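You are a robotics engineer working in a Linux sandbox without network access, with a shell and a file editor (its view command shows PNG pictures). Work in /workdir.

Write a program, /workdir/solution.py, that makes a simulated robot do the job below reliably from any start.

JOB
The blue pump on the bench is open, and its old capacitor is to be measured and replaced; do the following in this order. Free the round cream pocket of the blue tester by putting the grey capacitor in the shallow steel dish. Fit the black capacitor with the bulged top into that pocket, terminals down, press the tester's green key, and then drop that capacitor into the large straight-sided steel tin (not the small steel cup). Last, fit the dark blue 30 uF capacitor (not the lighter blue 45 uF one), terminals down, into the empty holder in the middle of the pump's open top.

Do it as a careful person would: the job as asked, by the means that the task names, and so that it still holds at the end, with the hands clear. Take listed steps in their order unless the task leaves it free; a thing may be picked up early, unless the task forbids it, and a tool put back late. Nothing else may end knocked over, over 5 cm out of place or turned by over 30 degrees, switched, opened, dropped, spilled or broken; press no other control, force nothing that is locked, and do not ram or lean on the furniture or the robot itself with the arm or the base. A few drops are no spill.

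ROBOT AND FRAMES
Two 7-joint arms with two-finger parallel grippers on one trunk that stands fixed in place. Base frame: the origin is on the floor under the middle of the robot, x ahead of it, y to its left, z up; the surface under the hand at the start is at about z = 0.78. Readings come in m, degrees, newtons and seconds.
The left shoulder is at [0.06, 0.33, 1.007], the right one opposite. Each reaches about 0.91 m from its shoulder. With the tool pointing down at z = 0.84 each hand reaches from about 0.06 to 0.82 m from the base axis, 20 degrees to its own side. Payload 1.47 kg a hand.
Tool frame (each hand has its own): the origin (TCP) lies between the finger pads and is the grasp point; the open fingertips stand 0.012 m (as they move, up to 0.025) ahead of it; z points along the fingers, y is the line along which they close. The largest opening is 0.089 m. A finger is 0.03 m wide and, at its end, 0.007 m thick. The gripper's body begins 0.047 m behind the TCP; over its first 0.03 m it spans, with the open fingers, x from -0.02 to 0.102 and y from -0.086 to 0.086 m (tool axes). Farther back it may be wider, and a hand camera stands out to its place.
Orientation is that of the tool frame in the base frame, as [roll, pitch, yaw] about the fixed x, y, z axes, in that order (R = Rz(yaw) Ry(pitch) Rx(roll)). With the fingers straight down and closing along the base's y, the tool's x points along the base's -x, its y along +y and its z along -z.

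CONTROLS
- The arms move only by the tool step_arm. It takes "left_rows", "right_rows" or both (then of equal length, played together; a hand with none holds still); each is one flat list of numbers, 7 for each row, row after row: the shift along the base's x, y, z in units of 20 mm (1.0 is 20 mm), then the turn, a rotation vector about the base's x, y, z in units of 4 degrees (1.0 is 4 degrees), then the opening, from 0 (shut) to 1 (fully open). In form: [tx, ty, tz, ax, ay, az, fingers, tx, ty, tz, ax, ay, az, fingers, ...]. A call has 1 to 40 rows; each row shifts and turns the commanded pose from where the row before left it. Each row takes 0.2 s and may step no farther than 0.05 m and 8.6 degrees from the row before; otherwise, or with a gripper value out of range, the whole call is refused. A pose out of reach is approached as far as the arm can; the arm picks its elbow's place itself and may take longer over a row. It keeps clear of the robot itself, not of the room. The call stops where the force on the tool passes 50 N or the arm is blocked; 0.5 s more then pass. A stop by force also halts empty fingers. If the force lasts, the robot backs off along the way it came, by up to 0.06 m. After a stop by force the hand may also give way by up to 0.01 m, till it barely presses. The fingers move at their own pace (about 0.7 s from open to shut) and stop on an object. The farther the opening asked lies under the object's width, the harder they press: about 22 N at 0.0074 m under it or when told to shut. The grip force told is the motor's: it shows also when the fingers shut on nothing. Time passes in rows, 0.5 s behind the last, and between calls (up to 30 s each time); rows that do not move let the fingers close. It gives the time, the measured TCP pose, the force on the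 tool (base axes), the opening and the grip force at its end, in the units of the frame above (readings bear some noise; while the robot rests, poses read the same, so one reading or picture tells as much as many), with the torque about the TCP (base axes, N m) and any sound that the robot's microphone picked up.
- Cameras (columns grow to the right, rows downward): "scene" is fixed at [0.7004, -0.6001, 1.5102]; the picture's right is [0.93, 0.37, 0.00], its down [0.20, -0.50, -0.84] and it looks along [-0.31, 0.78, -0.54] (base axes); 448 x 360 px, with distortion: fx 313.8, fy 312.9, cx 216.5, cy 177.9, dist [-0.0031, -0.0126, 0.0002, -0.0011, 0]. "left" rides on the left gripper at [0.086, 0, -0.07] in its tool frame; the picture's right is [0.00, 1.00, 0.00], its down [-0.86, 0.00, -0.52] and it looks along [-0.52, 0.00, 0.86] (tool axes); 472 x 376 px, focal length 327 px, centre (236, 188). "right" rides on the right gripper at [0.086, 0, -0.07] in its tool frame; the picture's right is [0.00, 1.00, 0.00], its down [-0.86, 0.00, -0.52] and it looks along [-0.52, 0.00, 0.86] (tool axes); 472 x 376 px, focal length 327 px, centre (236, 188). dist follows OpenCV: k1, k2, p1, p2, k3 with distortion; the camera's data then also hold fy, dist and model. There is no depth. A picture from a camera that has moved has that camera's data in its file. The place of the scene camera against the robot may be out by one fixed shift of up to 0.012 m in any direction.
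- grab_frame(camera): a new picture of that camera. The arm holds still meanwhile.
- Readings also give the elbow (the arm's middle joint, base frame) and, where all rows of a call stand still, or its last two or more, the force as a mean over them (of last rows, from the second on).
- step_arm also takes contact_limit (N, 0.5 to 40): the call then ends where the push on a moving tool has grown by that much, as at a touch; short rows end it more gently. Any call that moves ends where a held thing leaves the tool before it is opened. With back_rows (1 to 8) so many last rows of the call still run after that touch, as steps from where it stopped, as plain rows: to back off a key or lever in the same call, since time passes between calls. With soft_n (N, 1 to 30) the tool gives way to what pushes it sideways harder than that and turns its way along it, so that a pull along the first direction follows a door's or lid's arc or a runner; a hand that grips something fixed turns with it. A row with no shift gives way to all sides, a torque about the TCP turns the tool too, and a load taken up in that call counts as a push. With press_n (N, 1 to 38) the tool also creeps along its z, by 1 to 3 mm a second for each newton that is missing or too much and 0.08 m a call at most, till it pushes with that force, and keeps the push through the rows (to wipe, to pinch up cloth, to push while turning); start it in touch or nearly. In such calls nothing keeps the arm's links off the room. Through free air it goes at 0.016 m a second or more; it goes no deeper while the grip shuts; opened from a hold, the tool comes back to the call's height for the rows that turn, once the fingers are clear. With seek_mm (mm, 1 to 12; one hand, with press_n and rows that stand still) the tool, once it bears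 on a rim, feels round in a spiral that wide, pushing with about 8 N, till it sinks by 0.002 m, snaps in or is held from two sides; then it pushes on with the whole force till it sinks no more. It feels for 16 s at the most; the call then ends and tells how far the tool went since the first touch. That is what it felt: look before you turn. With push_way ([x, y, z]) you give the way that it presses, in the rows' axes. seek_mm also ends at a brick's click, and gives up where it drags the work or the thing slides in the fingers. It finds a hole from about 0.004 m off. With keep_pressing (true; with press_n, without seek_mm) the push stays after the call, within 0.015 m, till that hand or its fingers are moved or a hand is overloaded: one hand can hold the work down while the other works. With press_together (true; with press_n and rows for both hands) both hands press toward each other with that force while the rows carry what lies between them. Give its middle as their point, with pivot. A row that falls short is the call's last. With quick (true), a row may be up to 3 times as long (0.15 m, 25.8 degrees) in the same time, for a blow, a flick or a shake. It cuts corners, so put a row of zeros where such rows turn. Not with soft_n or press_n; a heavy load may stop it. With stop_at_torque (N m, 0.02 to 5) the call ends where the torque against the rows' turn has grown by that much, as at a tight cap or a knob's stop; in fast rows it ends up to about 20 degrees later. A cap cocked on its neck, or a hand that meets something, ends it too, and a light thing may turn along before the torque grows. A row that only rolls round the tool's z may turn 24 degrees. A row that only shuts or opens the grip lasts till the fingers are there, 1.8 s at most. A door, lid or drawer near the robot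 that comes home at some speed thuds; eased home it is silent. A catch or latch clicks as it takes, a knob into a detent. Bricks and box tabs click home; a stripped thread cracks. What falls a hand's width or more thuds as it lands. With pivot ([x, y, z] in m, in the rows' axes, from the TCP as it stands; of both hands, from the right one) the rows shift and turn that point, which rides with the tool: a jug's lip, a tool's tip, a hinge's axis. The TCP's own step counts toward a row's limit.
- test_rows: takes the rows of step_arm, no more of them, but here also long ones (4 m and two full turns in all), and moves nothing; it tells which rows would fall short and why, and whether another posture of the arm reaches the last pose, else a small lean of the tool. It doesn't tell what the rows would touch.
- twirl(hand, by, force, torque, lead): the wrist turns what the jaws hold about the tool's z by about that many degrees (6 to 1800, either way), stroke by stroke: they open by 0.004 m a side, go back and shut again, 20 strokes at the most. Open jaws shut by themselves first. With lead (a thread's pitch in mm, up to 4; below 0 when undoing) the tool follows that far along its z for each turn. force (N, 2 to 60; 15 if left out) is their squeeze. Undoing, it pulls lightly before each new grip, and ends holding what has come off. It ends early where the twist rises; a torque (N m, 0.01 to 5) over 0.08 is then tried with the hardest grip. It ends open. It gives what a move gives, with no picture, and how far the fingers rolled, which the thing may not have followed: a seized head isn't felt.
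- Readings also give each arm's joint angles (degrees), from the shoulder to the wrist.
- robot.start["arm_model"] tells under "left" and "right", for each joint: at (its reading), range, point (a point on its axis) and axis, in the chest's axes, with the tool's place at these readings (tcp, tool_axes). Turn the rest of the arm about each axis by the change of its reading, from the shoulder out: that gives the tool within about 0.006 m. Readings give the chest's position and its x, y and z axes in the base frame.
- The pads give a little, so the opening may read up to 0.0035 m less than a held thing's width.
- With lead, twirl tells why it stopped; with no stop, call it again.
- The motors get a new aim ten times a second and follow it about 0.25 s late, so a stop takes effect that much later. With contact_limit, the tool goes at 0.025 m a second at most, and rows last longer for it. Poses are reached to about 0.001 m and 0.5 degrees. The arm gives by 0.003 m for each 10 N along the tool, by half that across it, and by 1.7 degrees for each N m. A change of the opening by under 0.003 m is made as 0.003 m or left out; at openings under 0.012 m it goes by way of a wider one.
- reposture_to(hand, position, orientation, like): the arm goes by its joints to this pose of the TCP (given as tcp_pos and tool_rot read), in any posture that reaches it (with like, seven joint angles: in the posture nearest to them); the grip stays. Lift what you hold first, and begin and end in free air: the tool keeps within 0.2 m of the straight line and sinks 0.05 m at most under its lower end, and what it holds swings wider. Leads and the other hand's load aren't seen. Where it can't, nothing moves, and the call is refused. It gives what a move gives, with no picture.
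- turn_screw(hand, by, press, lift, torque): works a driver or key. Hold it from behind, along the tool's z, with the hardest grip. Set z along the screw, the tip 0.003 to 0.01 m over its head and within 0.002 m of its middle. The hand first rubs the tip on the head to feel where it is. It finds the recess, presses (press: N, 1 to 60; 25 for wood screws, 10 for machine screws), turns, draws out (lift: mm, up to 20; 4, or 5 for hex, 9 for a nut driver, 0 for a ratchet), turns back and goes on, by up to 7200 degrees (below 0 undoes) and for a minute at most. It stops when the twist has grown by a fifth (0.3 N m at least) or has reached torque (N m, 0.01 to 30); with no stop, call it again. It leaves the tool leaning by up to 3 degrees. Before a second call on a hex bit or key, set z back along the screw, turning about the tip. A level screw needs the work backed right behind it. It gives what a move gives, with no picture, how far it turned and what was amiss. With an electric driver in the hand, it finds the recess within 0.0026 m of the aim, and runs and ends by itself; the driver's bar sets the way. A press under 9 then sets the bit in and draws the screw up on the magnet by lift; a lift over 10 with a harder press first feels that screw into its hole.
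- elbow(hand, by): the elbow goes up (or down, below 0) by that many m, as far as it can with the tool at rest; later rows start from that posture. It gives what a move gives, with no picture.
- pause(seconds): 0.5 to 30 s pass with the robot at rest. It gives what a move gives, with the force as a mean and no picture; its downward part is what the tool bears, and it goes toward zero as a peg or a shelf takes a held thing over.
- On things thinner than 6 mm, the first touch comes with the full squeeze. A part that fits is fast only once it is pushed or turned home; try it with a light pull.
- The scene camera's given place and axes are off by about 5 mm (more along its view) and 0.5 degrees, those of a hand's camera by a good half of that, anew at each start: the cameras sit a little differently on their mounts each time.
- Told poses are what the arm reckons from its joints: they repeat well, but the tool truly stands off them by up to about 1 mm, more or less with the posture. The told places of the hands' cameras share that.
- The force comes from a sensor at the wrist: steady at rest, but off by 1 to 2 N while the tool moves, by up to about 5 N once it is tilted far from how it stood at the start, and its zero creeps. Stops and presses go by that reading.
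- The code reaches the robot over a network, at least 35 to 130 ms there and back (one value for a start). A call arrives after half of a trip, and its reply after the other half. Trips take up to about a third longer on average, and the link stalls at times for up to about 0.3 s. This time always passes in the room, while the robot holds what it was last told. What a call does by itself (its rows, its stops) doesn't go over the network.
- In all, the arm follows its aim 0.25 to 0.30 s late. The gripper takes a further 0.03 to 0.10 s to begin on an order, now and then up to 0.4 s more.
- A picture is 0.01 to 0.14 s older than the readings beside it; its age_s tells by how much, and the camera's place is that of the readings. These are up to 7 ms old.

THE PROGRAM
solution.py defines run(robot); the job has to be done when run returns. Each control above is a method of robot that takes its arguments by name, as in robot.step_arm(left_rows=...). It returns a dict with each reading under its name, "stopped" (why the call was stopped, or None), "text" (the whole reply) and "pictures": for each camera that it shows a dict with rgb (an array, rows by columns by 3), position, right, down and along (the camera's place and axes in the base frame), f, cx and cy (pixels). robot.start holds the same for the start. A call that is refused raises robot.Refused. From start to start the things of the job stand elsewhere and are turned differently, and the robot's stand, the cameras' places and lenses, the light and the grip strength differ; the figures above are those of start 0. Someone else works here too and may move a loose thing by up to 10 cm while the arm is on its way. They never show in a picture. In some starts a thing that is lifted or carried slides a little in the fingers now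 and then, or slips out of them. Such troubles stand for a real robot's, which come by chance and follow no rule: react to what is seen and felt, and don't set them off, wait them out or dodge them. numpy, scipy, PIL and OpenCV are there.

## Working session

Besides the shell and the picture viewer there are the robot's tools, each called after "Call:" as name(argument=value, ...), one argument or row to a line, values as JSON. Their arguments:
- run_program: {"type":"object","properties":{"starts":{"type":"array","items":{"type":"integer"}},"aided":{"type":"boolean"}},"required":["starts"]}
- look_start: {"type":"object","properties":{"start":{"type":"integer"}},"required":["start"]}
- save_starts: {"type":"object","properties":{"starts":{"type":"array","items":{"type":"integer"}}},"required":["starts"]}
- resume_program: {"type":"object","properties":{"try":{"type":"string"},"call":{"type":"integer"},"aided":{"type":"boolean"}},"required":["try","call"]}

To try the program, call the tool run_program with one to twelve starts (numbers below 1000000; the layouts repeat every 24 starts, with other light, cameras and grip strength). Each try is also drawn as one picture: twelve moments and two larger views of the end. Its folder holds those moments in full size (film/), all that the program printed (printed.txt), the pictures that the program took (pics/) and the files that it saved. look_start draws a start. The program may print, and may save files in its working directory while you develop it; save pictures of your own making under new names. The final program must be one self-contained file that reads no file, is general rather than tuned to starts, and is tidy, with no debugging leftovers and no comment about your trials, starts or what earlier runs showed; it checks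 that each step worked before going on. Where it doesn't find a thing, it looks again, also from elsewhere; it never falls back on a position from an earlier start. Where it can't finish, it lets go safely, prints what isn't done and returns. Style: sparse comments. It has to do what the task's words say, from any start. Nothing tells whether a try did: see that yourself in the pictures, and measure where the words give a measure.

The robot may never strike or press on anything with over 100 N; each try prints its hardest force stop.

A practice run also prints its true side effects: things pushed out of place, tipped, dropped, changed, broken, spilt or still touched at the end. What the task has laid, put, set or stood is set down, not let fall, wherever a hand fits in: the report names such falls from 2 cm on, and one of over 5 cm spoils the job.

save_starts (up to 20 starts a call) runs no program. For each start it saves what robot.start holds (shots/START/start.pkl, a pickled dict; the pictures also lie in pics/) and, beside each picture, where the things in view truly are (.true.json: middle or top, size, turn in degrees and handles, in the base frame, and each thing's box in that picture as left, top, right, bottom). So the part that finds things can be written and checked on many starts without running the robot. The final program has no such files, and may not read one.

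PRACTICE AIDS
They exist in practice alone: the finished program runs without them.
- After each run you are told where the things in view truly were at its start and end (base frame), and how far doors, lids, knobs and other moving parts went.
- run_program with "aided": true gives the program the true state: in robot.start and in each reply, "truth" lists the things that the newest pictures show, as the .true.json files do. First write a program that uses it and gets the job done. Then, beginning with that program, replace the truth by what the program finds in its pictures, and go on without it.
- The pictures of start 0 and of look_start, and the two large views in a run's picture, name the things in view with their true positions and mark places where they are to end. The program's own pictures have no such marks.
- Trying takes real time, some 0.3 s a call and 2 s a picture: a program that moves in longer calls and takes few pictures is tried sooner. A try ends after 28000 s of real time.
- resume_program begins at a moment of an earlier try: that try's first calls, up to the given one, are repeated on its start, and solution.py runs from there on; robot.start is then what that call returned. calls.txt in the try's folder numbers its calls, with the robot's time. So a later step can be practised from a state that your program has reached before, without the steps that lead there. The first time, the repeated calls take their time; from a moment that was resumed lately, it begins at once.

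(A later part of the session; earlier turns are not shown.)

```bash
cd /workdir && wc -l src/*.py tools/*.py && cat src/a_base.py src/b_motion.py
```

```text
   113 src/a_base.py
   279 src/b_motion.py
   344 src/c_eyes.py
    87 src/d_arm.py
   277 src/e_plan.py
   377 src/f_job.py
    24 tools/aided_eyes.py
    83 tools/bundle.py
    18 tools/cam.py
    37 tools/colours.py
    18 tools/dev.py
    34 tools/drop_dev.py
    34 tools/fall_plan.py
    36 tools/fingers.py
    38 tools/kin.py
    34 tools/logger.py
    11 tools/logs.py
    16 tools/mont.py
    27 tools/plan_test.py
    11 tools/showf.py
    22 tools/slides.py
    14 tools/t_acc.py
    12 tools/t_cal.py
    14 tools/t_cal2.py
    21 tools/t_col2.py
    17 tools/t_fall.py
    19 tools/t_hand.py
    26 tools/t_prof.py
    29 tools/t_round.py
    17 tools/t_search.py
     8 tools/tr.py
    28 tools/vis.py
  2125 total
"""Test the pump's old capacitor, scrap it, and fit the new one."""
from dataclasses import dataclass

import cv2
import numpy as np
from scipy.spatial.transform import Rotation

UP = np.array([0.0, 0.0, 1.0])
BENCH_Z = 0.78
CARRY_Z = 0.895  # nothing loose on the bench stands higher

CAP_RADIUS = 0.02
CAP_LENGTH = {"grey": 0.085, "black": 0.09, "blue": 0.085}
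KEY_RADIUS, KEY_TOP, KEY_TRAVEL, KEY_TO_POCKET = 0.012, 0.842, 0.004, 0.095


@dataclass(frozen=True)
class Round:
    """Measures of an upright round container."""
    inner: float
    outer: float
    floor: float
    rim: float


ROUNDS = {
    "pocket": Round(0.0225, 0.034, 0.801, 0.835),
    "holder": Round(0.022, 0.0245, 1.049, 1.094),
    "dish": Round(0.062, 0.075, 0.7935, 0.822),
    "tin": Round(0.057, 0.060, 0.784, 0.87),
    "spot": Round(0.0, 0.0, BENCH_Z, BENCH_Z),  # a free place on the bench, for taking a new grip
}
SOCKETS = ("pocket", "holder")


class Retry(Exception):
    """The step under way has to begin again with a new look."""


class Regrip(Retry):
    """The load has to be set down and grasped anew."""


class GiveUp(Exception):
    """The job cannot be finished."""


def unit(v):
    return v / np.linalg.norm(v, axis=-1, keepdims=True)


def heading(yaw):
    yaw = np.asarray(yaw, float)
    return np.stack([np.cos(yaw), np.sin(yaw), 0 * yaw], -1)


def at_height(xy, z):
    return np.array([xy[0], xy[1], z])


def tool_axes(yaw, tilt):
    """Fingers closing level, leaning by tilt from straight down toward yaw, the camera leading."""
    out = heading(yaw)
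    tilt = np.asarray(tilt, float)[..., None]
    x = np.cos(tilt) * out + np.sin(tilt) * UP
    z = np.sin(tilt) * out - np.cos(tilt) * UP
    return np.stack([x, np.cross(z, x), z], -1)


@dataclass
class Capacitor:
    """The middle of the terminal end, and the way from there to the top."""
    name: str
    foot: np.ndarray
    axis: np.ndarray

    @property
    def length(self):
        return CAP_LENGTH[self.name]

    @property
    def upright(self):
        return self.axis[2] > 0.98

    @property
    def middle(self):
        return self.point(self.length / 2)

    @property
    def axes(self):
        side = unit(np.cross(self.axis, (1e-4, 0, 1)))
        return np.stack([side, np.cross(self.axis, side), self.axis], 1)

    def point(self, height):
        return self.foot + np.multiply.outer(height, self.axis)

    @property
    def underside(self):
        """The point on which it rests."""
        return self.foot if self.axis[2] > 0.7 else self.middle - CAP_RADIUS * UP

    def moved(self, turn, shift):
        return Capacitor(self.name, turn @ self.foot + shift, turn @ self.axis)

    def settled(self):
        """The same without the errors of measurement that the bench rules out."""
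        if self.upright:
            return Capacitor(self.name, self.point(0.07) - 0.07 * UP, UP)
        ends = self.point(np.array([0, self.length]))
        if abs(self.axis[2]) < 0.15 and self.underside[2] < BENCH_Z + 0.007:
            ends[:, 2] = BENCH_Z + CAP_RADIUS
        return Capacitor(self.name, ends[0], unit(ends[1] - ends[0]))


# ---------------------------------------------------------------- obstacles

class Obstacles:
    """Upright tubes, boxes and rods, for distance queries."""

    def __init__(self, floor=BENCH_Z):
        self.floor = floor
        self.tubes, self.boxes, self.rods = [], [], []

    def tube(self, xy, outer, top, inner=-1.0, bottom=0.0):
        self.tubes.append((xy[0], xy[1], outer, inner, top, bottom))

    def box(self, origin, axes, low, high, top):
        self.boxes.append((origin, axes, (np.add(low, high)) / 2, np.subtract(high, low) / 2, top))

    def rod(self, a, b, radius):
        self.rods.append((np.asarray(a, float), np.subtract(b, a), radius))

    def distance(self, points):
        def prism(side, end):
            return np.hypot(np.maximum(side, 0), np.maximum(end, 0)) + np.minimum(np.maximum(side, end), 0)

        x, y, z = points[..., 0], points[..., 1], points[..., 2]
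        best = z - self.floor
        for cx, cy, outer, inner, top, bottom in self.tubes:
            r = np.hypot(x - cx, y - cy)
            best = np.minimum(best, prism(np.maximum(r - outer, inner - r), np.maximum(z - top, bottom - z)))
        for origin, axes, middle, half, top in self.boxes:
            d = np.abs((points[..., :2] - origin) @ axes.T - middle) - half
            side = np.linalg.norm(np.maximum(d, 0), axis=-1) + np.minimum(d.max(-1), 0)
            best = np.minimum(best, prism(side, z - top))
        for a, ab, radius in self.rods:
            t = np.clip((points - a) @ ab / (ab @ ab + 1e-12), 0, 1)
            best = np.minimum(best, np.linalg.norm(points - a - t[..., None] * ab, axis=-1) - radius)
        return best


class Bench:
    """Where the things are, as last seen."""

    def __init__(self):
        self.places = {}
        self.capacitors = {}
        self.lost = {}  # where each missing capacitor was last

    def note(self, cap):
        self.capacitors[cap.name] = cap.settled()
        return self.capacitors[cap.name]

    def lose(self, name, near):
        self.capacitors.pop(name, None)
        self.lost[name] = near[:2]

    def axes(self):
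        """The tester's depth (toward its switch box) and length (from key to pocket)."""
        along = unit(self.places["pocket"] - self.places["key"])
        return np.array([[along[1], -along[0]], along])

    def beside_pocket(self, offset):
        return self.places["pocket"] + offset @ self.axes()

    def holds(self, target, cap):
        shape, off = ROUNDS[target], np.linalg.norm(cap.middle[:2] - self.places[target])
        if target in SOCKETS:
            return cap.upright and off < 0.007 and abs(cap.foot[2] - shape.floor) < 0.008
        return off < shape.inner - 0.012 and cap.underside[2] < shape.rim - 0.008

    def obstacles(self, without=(), floor=BENCH_Z):
        found = Obstacles(floor)
        found.tube((-0.09, 0.0), 0.05, 2.0)  # the robot's mast
        if "pocket" in self.places:
            self.add_tester(found)
        if "holder" in self.places:
            self.add_pump(found)
        for name, shape in ROUNDS.items():
            if name in self.places and shape.outer:
                found.tube(self.places[name], shape.outer, shape.rim, shape.inner)
                found.tube(self.places[name], shape.outer, shape.floor)
        for name, cap in self.capacitors.items():
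            if name not in without:
                found.rod(cap.point(0.012), cap.point(cap.length - 0.012), CAP_RADIUS + 0.002)
        return found

    def add_tester(self, found):
        axes, pocket = self.axes(), self.places["pocket"]
        found.box(pocket, axes, (-0.072, -0.28), (0.072, 0.058), 0.802)
        found.box(pocket, axes, (-0.072, -0.28), (0.072, -0.045), 0.831)
        found.box(pocket, axes, (-0.05, -0.26), (0.05, -0.145), 0.842)  # its meter
        found.box(pocket, axes, (0.21, -0.29), (0.38, 0.19), 1.09)  # switch box
        found.box(pocket, axes, (0.175, -0.26), (0.21, 0.16), 1.02)  # its lever and plug
        found.tube(self.beside_pocket((0.29, -0.21)), 0.04, 2.0)  # its conduit
        found.tube(self.beside_pocket((0.147, 0.0)), 0.06, 0.905)  # jug
        found.tube(self.beside_pocket((0.152, -0.155)), 0.05, 0.875)  # cup

    def add_pump(self, found):
        axes, holder = self.axes(), self.places["holder"]
        found.tube(holder, 0.08, ROUNDS["holder"].rim, ROUNDS["holder"].inner)
        found.tube(holder, 0.08, ROUNDS["holder"].floor)
        found.tube(holder, 0.092, 0.9, bottom=0.822)
        for corner in ((1, 1), (1, -1), (-1, 1), (-1, -1)):
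            found.tube(holder + 0.062 * np.array(corner) @ axes, 0.018, 1.09, bottom=1.06)
            found.tube(holder + 0.062 * np.array(corner) @ axes, 0.006, 1.116, bottom=1.06)
        outlet = holder + (0, -0.12) @ axes
        found.rod(at_height(holder, 0.86), at_height(outlet, 0.86), 0.027)
        found.tube(outlet, 0.027, 1.085, bottom=0.86)
        found.tube(outlet, 0.048, 0.975, bottom=0.942)
        cord = [at_height(holder + offset @ axes, z) for offset, z in (
            ((-0.08, 0), 1.065), ((-0.12, -0.005), 1.055), ((-0.132, -0.007), 1.016), ((-0.11, -0.055), 0.97),
            ((-0.07, -0.103), 0.941), ((-0.012, -0.148), 0.912), ((0.055, -0.185), 0.891))]
        cord += [at_height(self.beside_pocket(offset), z) for offset, z in (
            ((0.02, 0.115), 0.865), ((0.11, 0.103), 0.842), ((0.19, 0.1), 0.88))]
        for a, b in zip(cord, cord[1:]):
            found.rod(a, b, 0.008)


# --------------------------------------------------------------- kinematics

FULL_OPENING = 0.0887


def finger_tip(opening):
    """How far the fingertips stand ahead of the TCP; their links swing forward as they close."""
    return np.sqrt(0.055 ** 2 - (opening / 2 - 0.009) ** 2) - 0.030


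def hand_balls(tcp, tool, opening, load=None):
    """Balls that cover the load, the fingers and the gripper at each pose; how many of them are load and fingers."""
    tip, half = finger_tip(opening), opening / 2
    near = [(*load.point(height), CAP_RADIUS + 0.002) for height in (0.018, 0.04, 0.065)] if load else []
    near += [(x, s * (half + 0.004), tip - back, 0.006)
             for s in (-1, 1) for x in (-0.01, 0.01) for back in (0.005, 0.018, 0.031)]
    links = [(0, s * y, z, r) for s in (-1, 1) for y, z, r in (
        (half + 0.014, tip - 0.045, 0.018), (half + 0.026, tip - 0.062, 0.018), (half / 2 + 0.04, -0.075, 0.026),
        (0.015, -0.07, 0.026), (0.042, -0.068, 0.024), (0.02, -0.095, 0.042), (0.015, -0.13, 0.045))]
    rest = [(0.088, 0, -0.078, 0.028), (0.062, 0, -0.11, 0.024), (0, 0, -0.17, 0.048), (0, 0, -0.21, 0.052),
            (0, 0, -0.247, 0.056)]
    local = np.array(near + links + rest)
    return tcp[..., None, :] + local[:, :3] @ tool.swapaxes(-1, -2), local[:, 3], len(near)


class Kinematics:
    """One arm's joints, for many postures at once."""

    def __init__(self, start, hand):
        model = start["arm_model"][hand]
        chest, origin = np.array(start["chest axes"]).T, np.array(start["chest position"])
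        self.zero = np.radians(model["at"])
        self.limits = np.radians(model["range"]) + np.radians([6, -6])
        self.limits[3, 0] = np.radians(38)  # the elbow stays bent
        self.points = np.array(model["point"]) @ chest.T + origin
        self.axes = unit(np.array(model["axis"]) @ chest.T)
        self.tcp = chest @ model["tcp"] + origin
        self.tool = Rotation.from_matrix(chest @ np.array(model["tool_axes"]).T).as_matrix()
        self.shoulder = self.points[0]
        self.sense = np.sign(self.axes[0, 2])

    def forward(self, q):
        turn, shift = np.eye(3)[None], np.zeros((1, 3))
        points, axes = np.empty((2, len(q), 7, 3))
        for j in range(7):
            points[:, j] = turn @ self.points[j] + shift
            axes[:, j] = turn @ self.axes[j]
            k = np.cross(np.eye(3), self.axes[j])
            angle = (q[:, j] - self.zero[j])[:, None, None]
            turn = turn @ (np.eye(3) + np.sin(angle) * k + (1 - np.cos(angle)) * (k @ k))
            shift = points[:, j] - turn @ self.points[j]
        return turn @ self.tcp + shift, turn @ self.tool, points, axes

    def bearing(self, point):
        way = np.asarray(point)[..., :2] - self.shoulder[:2]
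        return np.arctan2(way[..., 1], way[..., 0])

    def plain_posture(self, position, axes):
        """A first guess, with the elbow up and the whole arm in one upright plane."""
        flange = position - 0.247 * axes[..., 2]
        yaw = self.bearing(flange)
        out = heading(yaw)
        lean = np.arctan2((axes[..., 2] * out).sum(-1), -axes[..., 2, 2])
        r = ((flange - self.shoulder) * out).sum(-1) - 0.076 * np.cos(lean)
        z = flange[:, 2] - self.shoulder[2] - 0.076 * np.sin(lean)
        reach = np.clip(np.hypot(r, z), 0.15, 0.64)
        upper = np.arctan2(r, z) - np.arccos((reach ** 2 + 0.298 ** 2 - 0.351 ** 2) / (2 * reach * 0.298)) - 0.177
        bend = np.arccos((reach ** 2 - 0.298 ** 2 - 0.351 ** 2) / (2 * 0.298 * 0.351)) + 0.4
        side = np.cross(UP, out)
        roll = np.arctan2(-(axes[..., 1] * out).sum(-1), -(axes[..., 1] * side).sum(-1))
        none = np.zeros_like(yaw)
        return np.stack([self.sense * yaw, upper, none, bend, none, np.pi - lean - upper - bend,
                         self.sense * roll], -1)

    def solve(self, position, axes, seed=None):
        """Joint angles for each pose, and whether they reach it; without a seed, the elbow is kept up."""
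        position = np.atleast_2d(position)
        axes = np.broadcast_to(axes, (len(position), 3, 3))
        q = self.plain_posture(position, axes) if seed is None else np.broadcast_to(seed, (len(position), 7))
        pull = np.array([0, 0, -0.4, 0, -0.1, 0, 0]) * (seed is None)
        for step in range(24):
            q = np.clip(q, *self.limits.T)
            tcp, tool, points, joints = self.forward(q)
            turn = Rotation.from_matrix(axes @ tool.transpose(0, 2, 1)).as_rotvec()
            miss = np.hstack([position - tcp, 0.3 * turn])
            jac = np.concatenate([np.cross(joints, tcp[:, None] - points), 0.3 * joints], 2)
            drift = pull * q * (step < 16)
            want = miss - (drift[:, None] @ jac)[:, 0]
            gram = jac.transpose(0, 2, 1) @ jac + 1e-4 * np.eye(6)
            change = drift + (jac @ np.linalg.solve(gram, want[..., None]))[..., 0]
            q = q + change / np.maximum(1, np.abs(change).max(1, keepdims=True) / 0.35)
        return np.clip(q, *self.limits.T), np.linalg.norm(miss, axis=1) < 0.0005

    def clearance(self, q, obstacles, opening, load=None):
        """The room left round the fingers and load, and round the rest of the arm."""
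        tcp, tool, points, joints = self.forward(q)
        centres, radii, close = hand_balls(tcp, tool, opening, load)
        shoulder, elbow, wrist = points[:, 1], points[:, 3], points[:, 5]
        back = joints[:, 4] * np.sign(((elbow - wrist) * joints[:, 4]).sum(1, keepdims=True))
        links = [(wrist + t * back + s * 0.045 * joints[:, 5], 0.055) for t in (0, 0.07) for s in (-1, 1)]
        links += [(wrist + 0.14 * back, 0.07), (wrist + 0.21 * back, 0.07), (wrist + 0.28 * back, 0.08)]
        links += [(elbow, 0.1), ((elbow + shoulder) / 2, 0.075)]
        centres = np.hstack([centres] + [centre[:, None] for centre, _ in links])
        radii = np.append(radii, [radius for _, radius in links])
        room = obstacles.distance(centres) - radii
        off_base = centres[:, :-4] - self.shoulder
        base = np.hypot(np.linalg.norm(off_base[..., :2], axis=-1), np.maximum(off_base[..., 2], 0))
        room[:, :-4] = np.minimum(room[:, :-4], base - 0.07 - radii[:-4])
        return room[:, :close].min(1), room[:, close:].min(1)

    def add_to(self, obstacles, q):
        (tcp,), (tool,), (points,), _ = self.forward(q[None])
        obstacles.tube(self.shoulder, 0.09, self.shoulder[2] + 0.08)
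        obstacles.rod(tcp - 0.05 * tool[:, 2], tcp - 0.22 * tool[:, 2], 0.11)
        obstacles.rod(points[5], points[3], 0.11)
        obstacles.rod(points[3], self.shoulder, 0.1)

    def route(self, start, goal, obstacles, opening, load=None):
        """The shortest chain of straight joint moves, by up to two stops, that stays clear; or None."""
        def room(q):
            return np.minimum(*self.clearance(q, obstacles, opening, load))

        def clear(a, b):
            count = int(np.abs(b - a).max() / 0.03) + 2
            t = np.linspace(0, 1, count)
            ends = np.minimum(room(np.array([a, b])) - 0.002, 0.02)
            gone = 0.1 * np.abs(b - a).max()
            need = np.minimum(0.02, np.minimum(ends[0] + gone * t, ends[1] + gone * (1 - t)))
            return (room(a + t[:, None] * (b - a)) >= need).all()

        if clear(start, goal):
            return [goal]
        (p0, p1), tools, _, _ = self.forward(np.array([start, goal]))
        tilt = np.arccos(-tools[:, 2, 2])
        spots, axes = [], []
        for t in (0, 0.25, 0.5, 0.75, 1):
            middle = p0 + t * (p1 - p0)
            far = np.linalg.norm(middle[:2] - self.shoulder[:2])
            for inward in (0, 0.08, 0.16, 0.26):
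                for z in (1.0, 1.07, 1.15, 1.23, 1.32):
                    for swing in (-0.35, 0, 0.35):
                        yaw = self.bearing(middle) + swing
                        spots.append(at_height(self.shoulder + max(far - inward, 0.22) * heading(yaw), z))
                        axes.append(tool_axes(yaw, tilt[0] + t * (tilt[1] - tilt[0])))
        stops, reached = self.solve(np.array(spots), np.array(axes))
        raised, _ = self.solve(np.array([p + h * UP for p in (p0, p1) for h in (0.05, 0.12, 0.2)]),
                               np.repeat(tools, 3, 0), np.repeat([start, goal], 3, 0))
        stops = np.vstack([stops[reached], raised])
        stops = stops[room(stops) > 0.025]
        weight = np.array([1, 1, 0.6, 0.8, 0.3, 0.3, 0.15])
        first, last = (np.linalg.norm((stops - end) * weight, axis=1) for end in (start, goal))
        for i in np.argsort(first + last)[:80]:
            if clear(start, stops[i]) and clear(stops[i], goal):
                return [stops[i], goal]
        outs = [i for i in np.argsort(2 * first + last)[:60] if clear(start, stops[i])]
        ins = [i for i in np.argsort(first + 2 * last)[:60] if clear(stops[i], goal)]
        pairs = sorted((first[i] + np.linalg.norm((stops[i] - stops[j]) * weight) + last[j], i, j)
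                       for i in outs for j in ins)
        for _, i, j in pairs[:300]:
            if clear(stops[i], stops[j]):
                return [stops[i], stops[j], goal]
        return None
```

```bash
cd /workdir && cat src/c_eyes.py
```

```text
# ------------------------------------------------------------------- seeing

CAMERA_PLACE = np.array([0.086, 0, -0.07])
CAMERA_AXES = np.array([[0, 1, 0], [-0.8557, 0, -0.5175], [-0.5175, 0, 0.8557]])
CELL = 0.0025  # of the plan views that are searched

# The straight edges of one open finger's outline, in the tool frame.
FINGER_EDGES = np.array([[(15, 52.5, -4), (15, 52.3, 8)], [(15, 50.5, 10.4), (15, 47, 10.3)],
                         [(11, 44.4, 9.7), (-11, 44.4, 9.7)], [(-14.3, 44.4, 7), (-13.4, 44.4, -16)]]) / 1000
PADS = np.array([(x, y, z) for x in (-3, 0, 3) for y in (-44.4, 44.4) for z in (-10, -6, -2)]) / 1000
# Radius and height of the circles that each round thing shows from above.
CIRCLES = {
    "key": [(0.012, KEY_TOP)],
    "pocket": [(0.0234, 0.835), (0.034, 0.835)],
    "holder": [(0.0217, 1.094), (0.0244, 1.094), (0.0655, 1.095), (0.0773, 1.0925)],
    "dish": [(0.0752, 0.822), (0.063, 0.794)],
    "tin": [(0.0597, 0.8693), (0.058, 0.782)],
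}
# Radius and height along each capacitor, from its terminals up.
CAN = [(0.0185, 0), (0.0202, 0.003), (0.0202, 0.007), (0.02, 0.082)]
PROFILES = {"grey": CAN + [(0.017, 0.085)], "blue": CAN + [(0.017, 0.085)],
            "black": CAN + [(0.014, 0.0865), (0.008, 0.089), (0.002, 0.09)]}
# Heights at which a capacitor may come to rest: the bench, the dish or pocket, the tester, the holder, the pump.
LEVELS = (BENCH_Z, 0.8, 0.83, 1.049, 1.09)


def ramp(value, low, high):
    return np.clip((value - low) / (high - low), 0, 1)


def circle(radius, z, count=48):
    """Points on a level circle, and its direction there."""
    angles = np.linspace(0, 2 * np.pi, count, endpoint=False)
    return radius * heading(angles) + z * UP, heading(angles + np.pi / 2)


def circles_outline(circles):
    points, tangents = np.hstack([circle(*c) for c in circles])
    return lambda eye: (points, tangents)


def finger_outline(eye):
    edges = np.vstack([FINGER_EDGES, FINGER_EDGES * (1, -1, 1)])
    ways = edges[:, 1] - edges[:, 0]
    return np.vstack([edges[:, 0] + t * ways for t in np.linspace(0, 1, 8)]), np.tile(ways, (8, 1))


def capacitor_outline(name):
    skin = np.vstack([circle(*ring)[0] for ring in PROFILES[name]])
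    creases = np.hstack([circle(*CAN[-1], 24)] + [circle(*PROFILES[name][-1], 72)] * (name != "black"))

    def outline(eye):
        along = unit(skin.mean(0) - eye)
        side = unit(np.cross(along, (0.36, 0.8, 0.48)))
        local = (skin - eye) @ np.array([side, np.cross(along, side), along]).T
        flat = local[:, :2] / local[:, 2:]
        hull = cv2.convexHull(flat.astype(np.float32), returnPoints=False)[:, 0]
        hull = np.append(hull, hull[0])
        run = np.append(0, np.cumsum(np.linalg.norm(np.diff(flat[hull], axis=0), axis=1)))
        index, part = np.divmod(np.interp(np.arange(80) / 80 * run[-1], run, np.arange(len(hull))), 1)
        corners, ways = skin[hull], np.diff(skin[hull], axis=0)
        index = index.astype(int)
        border = np.array([corners[index] + part[:, None] * ways[index], ways[index]])
        return np.hstack([border, creases]) if along[2] < -0.6 else border

    return outline


def freedom(shifts, turns=(), pivot=(0, 0, 0)):
    """The likely errors of a pose, as rows of a shift and a turn about its origin."""
    return np.array([(*shift, 0, 0, 0) for shift in shifts] + [(*np.cross(pivot, turn), *turn) for turn in turns])


def align(views, outline, turn, shift, errors, reaches):
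    """Move a shape till its outline lies on the pictures' edges; also tell how much of it then has one."""
    total = np.zeros(len(errors))
    for reach in reaches:
        found = []
        for view in views:
            points, tangents = outline(turn.T @ (view.place - shift))
            levers = points @ turn.T
            seen, slope, miss, strength = view.edges(levers + shift, tangents @ turn.T, reach)
            found.append(np.c_[slope, np.cross(levers, slope), miss, strength][seen])
        found = np.vstack(found)
        in_sight = min(len(found) / len(points) / 0.6, 1)
        if in_sight < 0.3:
            return turn, shift, 0.0
        rows, miss, strength = found[:, :6] @ errors.T, found[:, 6], found[:, 7]
        step = np.zeros(len(errors))
        for scale in reach * np.array([1, 0.5, 0.25, 0.25]):
            weighted = rows.T * strength / (scale ** 2 + (miss - rows @ step) ** 2) / 3
            step = np.linalg.solve(weighted @ rows + np.eye(len(errors)), weighted @ miss - total)
        total += step
        twist = step @ errors
        turn, shift = Rotation.from_rotvec(twist[3:]).as_matrix() @ turn, shift + twist[:3]
    return turn, shift, in_sight * np.mean(strength * np.exp(-0.5 * (miss - rows @ step) ** 2))


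def edge_field(image):
    """The gradient squared as a complex number, so that both senses of an edge count alike."""
    gradient = (cv2.Sobel(image, -1, 1, 0) + 1j * cv2.Sobel(image, -1, 0, 1)) / 8
    return np.atleast_3d(gradient ** 2).sum(2)


def correlate(image, kernel):
    return cv2.filter2D(np.float32(image), -1, np.float32(kernel), borderType=cv2.BORDER_CONSTANT)


class Camera:
    """A hand's camera; its true seat and its colour cast are learnt from how it shows the open fingers."""

    def __init__(self):
        self.place, self.axes = CAMERA_PLACE, CAMERA_AXES
        self.fingers, self.casts = [], []

    def calibrate(self, picture):
        view = View(picture, Camera(), np.zeros(3), np.eye(3))
        dark = np.percentile(view.sample(view.lab[..., 0], view.project(PADS)), 35)
        self.fingers.append(np.minimum(view.lab[..., :1], dark + 25))
        view.lab = np.mean(self.fingers, 0)
        errors = freedom(0.003 * np.eye(3), 0.003 * np.eye(3), CAMERA_PLACE)
        guesses = 0.0045 * np.mgrid[-2:3, -2:3, -2:3].reshape(3, -1).T
        fits = [align([view], finger_outline, np.eye(3), guess, errors, (14, 8, 4, 2)) for guess in guesses]
        _, shift, _ = max(fits, key=lambda fit: fit[2])
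        turn, shift, _ = align([view], finger_outline, np.eye(3), shift, errors, (5, 3, 2, 2))
        self.place, self.axes = turn.T @ (CAMERA_PLACE - shift), CAMERA_AXES @ turn
        self.casts.append(np.median(view.sample(view.log, view.project(PADS @ turn.T + shift)), 0))


class View:
    """One picture of a hand's camera, taken with the tool at a known pose."""

    def __init__(self, picture, camera, tcp, tool):
        self.camera, self.tcp, self.tool = camera, tcp, tool
        self.focal, self.centre = picture["f"], np.array([picture["cx"], picture["cy"]]) - 0.5
        rgb = cv2.GaussianBlur(np.float32(picture["rgb"]), (0, 0), 0.8)
        self.lab = cv2.cvtColor(rgb / 255, cv2.COLOR_RGB2Lab)
        self.log = np.log(rgb + 8)
        self.open = np.zeros(rgb.shape[:2], np.float32)
        self.open[3:-3, 3:-3] = 1
        self.colours = {}

    @property
    def place(self):
        return self.tcp + self.tool @ self.camera.place

    @property
    def axes(self):
        return self.camera.axes @ self.tool.T

    def project(self, points):
        local = (points - self.place) @ self.axes.T
        return self.focal * local[..., :2] / np.maximum(local[..., 2:], 0.01) + self.centre

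    def sample(self, image, pixels):
        flat = np.float32(pixels).reshape(-1, 1, 2)
        return cv2.remap(image, flat, None, cv2.INTER_LINEAR).reshape(pixels.shape[:-1] + image.shape[2:]).squeeze()

    def shows(self, cap):
        return self.sample(self.open, self.project(cap.point(np.linspace(0, cap.length, 8)))).min() > 0.9

    def cover(self, points):
        """Leave out of account what lies behind the hull of these points."""
        cv2.fillConvexPoly(self.open, cv2.convexHull(np.int32(self.project(points))), 0)

    def cover_fingers(self, opening):
        half, tip = opening / 2, finger_tip(opening)
        for side in (-1, 1):
            corners = [(x, side * (half + out), tip - back) for x in (-0.016, 0.016)
                       for out, back in ((-0.001, 0), (0.009, 0), (-0.001, 0.05), (0.028, 0.05))]
            self.cover(self.tcp + np.array(corners) @ self.tool.T)

    def colour(self, name):
        """How well each pixel suits a thing's colour, from 0 to 1."""
        if not self.colours:
            red, green, blue = np.moveaxis(self.log - np.mean(self.camera.casts, 0), 2, 0)
            red, blue, light = red - green, blue - green, green - np.median(green[self.open > 0])
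            self.colours = {
                "key": ramp(-red - blue, 0.5, 1.0),
                # Only the dark blue capacitor earns the second part; the first allows for glare on it.
                "blue": 0.45 * ramp(blue + 0.75 * red, 0.05, 0.15) * ramp(blue, 0.1, 0.2) + 0.55 * ramp(blue, 0.58, 0.66),
                "black": ramp(np.hypot(red + 0.04, blue - 0.06), 0.1, 0.05) * ramp(light, 0.2, -0.05),
                "grey": ramp(np.hypot(red + 0.04, blue - 0.045), 0.07, 0.03) * ramp(abs(light - 0.2), 0.5, 0.3),
            }
        return self.colours[name]

    def edges(self, points, tangents, reach):
        """For each point of an outline: whether it is in sight, how it moves across the outline in the
        picture as it shifts, how many pixels away the likeliest edge lies, and how clear that is."""
        pixels = self.project(points)
        across = unit(self.project(points + 1e-4 * unit(tangents)) - pixels + 1e-9) @ [[0, 1], [-1, 0]]
        slope = ((self.project(points[:, None] + 1e-4 * np.eye(3)) - pixels[:, None]) @ across[..., None])[..., 0] / 1e-4
        offsets = np.arange(-reach - 1, reach + 1.1, 0.5)
        strip = np.atleast_3d(self.sample(self.lab, pixels[:, None] + offsets[:, None] * across[:, None]))
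        change = np.linalg.norm(strip[:, 2:] - strip[:, :-2], axis=2)
        before, peak, after, offsets = change[:, :-2], change[:, 1:-1], change[:, 2:], offsets[2:-2]
        strength = peak / (peak + 2) * ((peak >= before) & (peak >= after))
        best = np.arange(len(points)), (np.sqrt(peak) * strength * np.exp(-(offsets / reach) ** 2)).argmax(1)
        miss = offsets + 0.25 * (before - after) / np.minimum(before - 2 * peak + after, -1e-3)
        return self.sample(self.open, pixels) > 0.9, slope, miss[best], strength[best]

    def plan(self, image, corner, size, z):
        """The picture laid on a level plane: rows run along y and columns along x."""
        lens = np.array([[self.focal, 0, self.centre[0]], [0, self.focal, self.centre[1]], [0, 0, 1]])
        to_pixels = lens @ self.axes @ np.array([(CELL, 0, 0), (0, CELL, 0), at_height(corner, z) - self.place]).T
        blur = max(0.6 * CELL * self.focal / max(self.place[2] - z, 0.1), 0.5)
        plan = cv2.warpPerspective(cv2.GaussianBlur(image, (0, 0), blur), to_pixels, (size, size),
                                   flags=cv2.INTER_LINEAR | cv2.WARP_INVERSE_MAP, borderMode=cv2.BORDER_REPLICATE)
        cells = np.arange(size)
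        plan[to_pixels[2, 0] * cells + to_pixels[2, 1] * cells[:, None] + to_pixels[2, 2] < 0.05] = 0
        return plan


class Search:
    """Matches flat shapes against several views, over a square of the bench."""

    def __init__(self, views, centre, reach, colour=None):
        self.views, self.reach, self.colour = views, reach, colour
        self.half = int((reach + 0.08) / CELL)
        self.corner = centre[:2] - self.half * CELL
        self.layers = {}

    def layer(self, view, z):
        def plan(image):
            return view.plan(image, self.corner, 2 * self.half + 1, z)

        if (view, z) not in self.layers:
            field, seen = edge_field(plan(view.lab)), np.float32(plan(view.open) > 0.97)
            tint = seen * plan(view.colour(self.colour)) if self.colour else None
            self.layers[view, z] = seen, seen * field / (np.abs(field) + 2), tint
        return self.layers[view, z]

    def scores(self, shapes):
        """A map of how well shapes with a common middle match; each is a mask and its height."""
        total, weight = 0, 0.3
        for view in self.views:
            score = 0
            for mask, z in shapes:
                seen, field, tint = self.layer(view, z)
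                kernel = edge_field(cv2.GaussianBlur(mask, (0, 0), 0.6))
                kernel /= np.abs(kernel).sum()
                score += correlate(field.real, kernel.real) + correlate(field.imag, kernel.imag)
                weight += cv2.blur(seen, (len(mask) - 14,) * 2) / len(shapes)
                if self.colour:
                    border = cv2.dilate(mask, np.ones((7, 7))) - mask
                    score += correlate(tint, mask / mask.sum() - 0.7 * border / border.sum())
            total += cv2.dilate(score / len(shapes), np.ones((3, 3)))
        return cv2.GaussianBlur(total / weight, (0, 0), 1)

    def best(self, shapes, count):
        """The best places for the shapes, each after its score."""
        scores = self.scores(shapes)
        cells = np.argwhere(scores == cv2.dilate(scores, np.ones((15, 15))))
        cells = cells[np.linalg.norm(cells - self.half, axis=1) * CELL <= self.reach]
        cells = cells[np.argsort(-scores[tuple(cells.T)])[:count]]
        return [(scores[tuple(cell)], self.corner + CELL * cell[::-1]) for cell in cells]


def flat_shape(radius, length=0.0, yaw=0.0):
    """The mask of a disc or, with a length, of a bar."""
    half = int(max(radius, length / 2) / CELL) + 7
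    y, x = CELL * np.mgrid[-half:half + 1, -half:half + 1]
    depth = radius - np.hypot(x, y)
    if length:
        along, across = x * np.cos(yaw) + y * np.sin(yaw), y * np.cos(yaw) - x * np.sin(yaw)
        depth = np.minimum(radius - np.abs(across), length / 2 - np.abs(along))
    return np.float32(ramp(depth, -CELL / 2, CELL / 2))


def fit_round(views, name, place, reaches=(9, 5, 3, 2, 2)):
    _, shift, support = align(views, circles_outline(CIRCLES[name]), np.eye(3), at_height(place, 0),
                              freedom(0.01 * np.eye(3)[:2]), reaches)
    return shift[:2], support


def search_round(views, name, centre, reach):
    """Where a round thing stands within reach of the centre, or None."""
    colour, enough = ("key", 0.8) if name == "key" else (None, 0.38)
    search = Search(views, centre, reach, colour)
    fits = [(score, *fit_round(views, name, place, (4, 3, 2, 2)))
            for score, place in search.best([(flat_shape(radius), z) for radius, z in CIRCLES[name]], 3)]
    fits = [fit for fit in fits if fit[0] > enough and fit[2] > 0.46]
    return max(fits, key=lambda fit: fit[0] + fit[2])[1] if fits else None


def body_colour(view, cap):
    """How well the pixels that would show the capacitor's upper part suit it."""
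    points = np.vstack([circle(0.013, z, 12)[0] for z in (0.035, 0.05, 0.065, 0.075)])
    pixels = view.project(points @ cap.axes.T + cap.foot)
    return view.sample(view.colour(cap.name), pixels)[view.sample(view.open, pixels) > 0.9]


def fit_capacitor(views, cap, errors=None, reaches=(9, 5, 3, 2, 2)):
    """Refine a guess; the marks tell how well the outline and the colour agree."""
    if errors is None:
        height, pitch, swivel = {1: (0.001, 0.02, 0.02), 0: (0.002, 0.05, 0.15)}.get(cap.axis[2], (0.004, 0.15, 0.15))
        errors = freedom(np.diag([0.01, 0.01, height]), [[pitch], [swivel]] * cap.axes.T[:2], cap.middle - cap.foot)
    turn, foot, support = align(views, capacitor_outline(cap.name), cap.axes, cap.foot, errors, reaches)
    cap = Capacitor(cap.name, foot, turn[:, 2])
    colour = np.concatenate([body_colour(view, cap) for view in views])
    return cap, support, colour.sum() / (len(colour) + 1)


def bright_end_first(view, cap):
    """Turn a lying capacitor end for end if need be: its terminal end bears a bright band."""
    facing = circle(CAP_RADIUS, 0)[0] @ cap.axes.T
    facing = facing[facing @ unit(view.place - cap.middle) > 0.4 * CAP_RADIUS]
    ends = [cap, Capacitor(cap.name, cap.point(cap.length), -cap.axis)]
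    light = [max(np.median(view.sample(view.lab[..., 0], view.project(end.point(h) + facing)))
                 for h in (0.003, 0.005, 0.007)) for end in ends]
    return ends[np.argmax(light)]


def search_capacitor(views, name, centre, reach, levels=(BENCH_Z,), fallen=False):
    """Poses that the capacitor may have, the likeliest first, each with its marks."""
    search, length = Search(views, centre, reach, name), CAP_LENGTH[name]
    standing = [(score, Capacitor(name, at_height(xy, level), UP)) for level in levels
                for score, xy in search.best([(flat_shape(CAP_RADIUS), level + 0.082)], 2)]
    guesses = [cap for _, cap in sorted(standing, key=lambda guess: -guess[0])[:6]]
    if fallen:
        lying = [(score, at_height(xy, level + CAP_RADIUS), yaw) for level in levels for yaw in np.arange(12) * np.pi / 12
                 for score, xy in search.best([(flat_shape(CAP_RADIUS, length, yaw), level + CAP_RADIUS)], 2)]
        for _, middle, yaw in sorted(lying, key=lambda guess: -guess[0])[:8]:
            for pitch in np.radians([0, 180, 22, 158, 50, 130]):
                axis = np.cos(pitch) * heading(yaw) + np.sin(pitch) * UP
                guesses.append(Capacitor(name, middle - length / 2 * axis + 0.03 * np.sin(pitch) * UP, axis))
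    fits = [fit_capacitor(views, guess) for guess in guesses]
    return sorted(fits, key=lambda fit: -fit[1] - 0.7 * fit[2])


def fit_load(view, load):
    """Where the held capacitor sits between the pads now; it may have slid down or swivelled."""
    held, (x, y, z) = load.moved(view.tool, view.tcp), view.tool.T
    fits = []
    for slide in np.arange(-2, 7) * 0.007:
        guess = held.moved(np.eye(3), -slide * UP)
        loose = 2.5 if slide else 1.0
        errors = freedom([0.0015 * loose * x, 0.0015 * loose * z, 0.0003 * y, 0.003 * UP], [0.02 * loose * y],
                         view.tcp - guess.foot)
        cap, support, _ = fit_capacitor([view], guess, errors)
        fits.append((support + 0.03 * (slide == 0), cap))
    support, cap = max(fits, key=lambda fit: fit[0])
    return cap.moved(view.tool.T, -view.tool.T @ view.tcp), support
```

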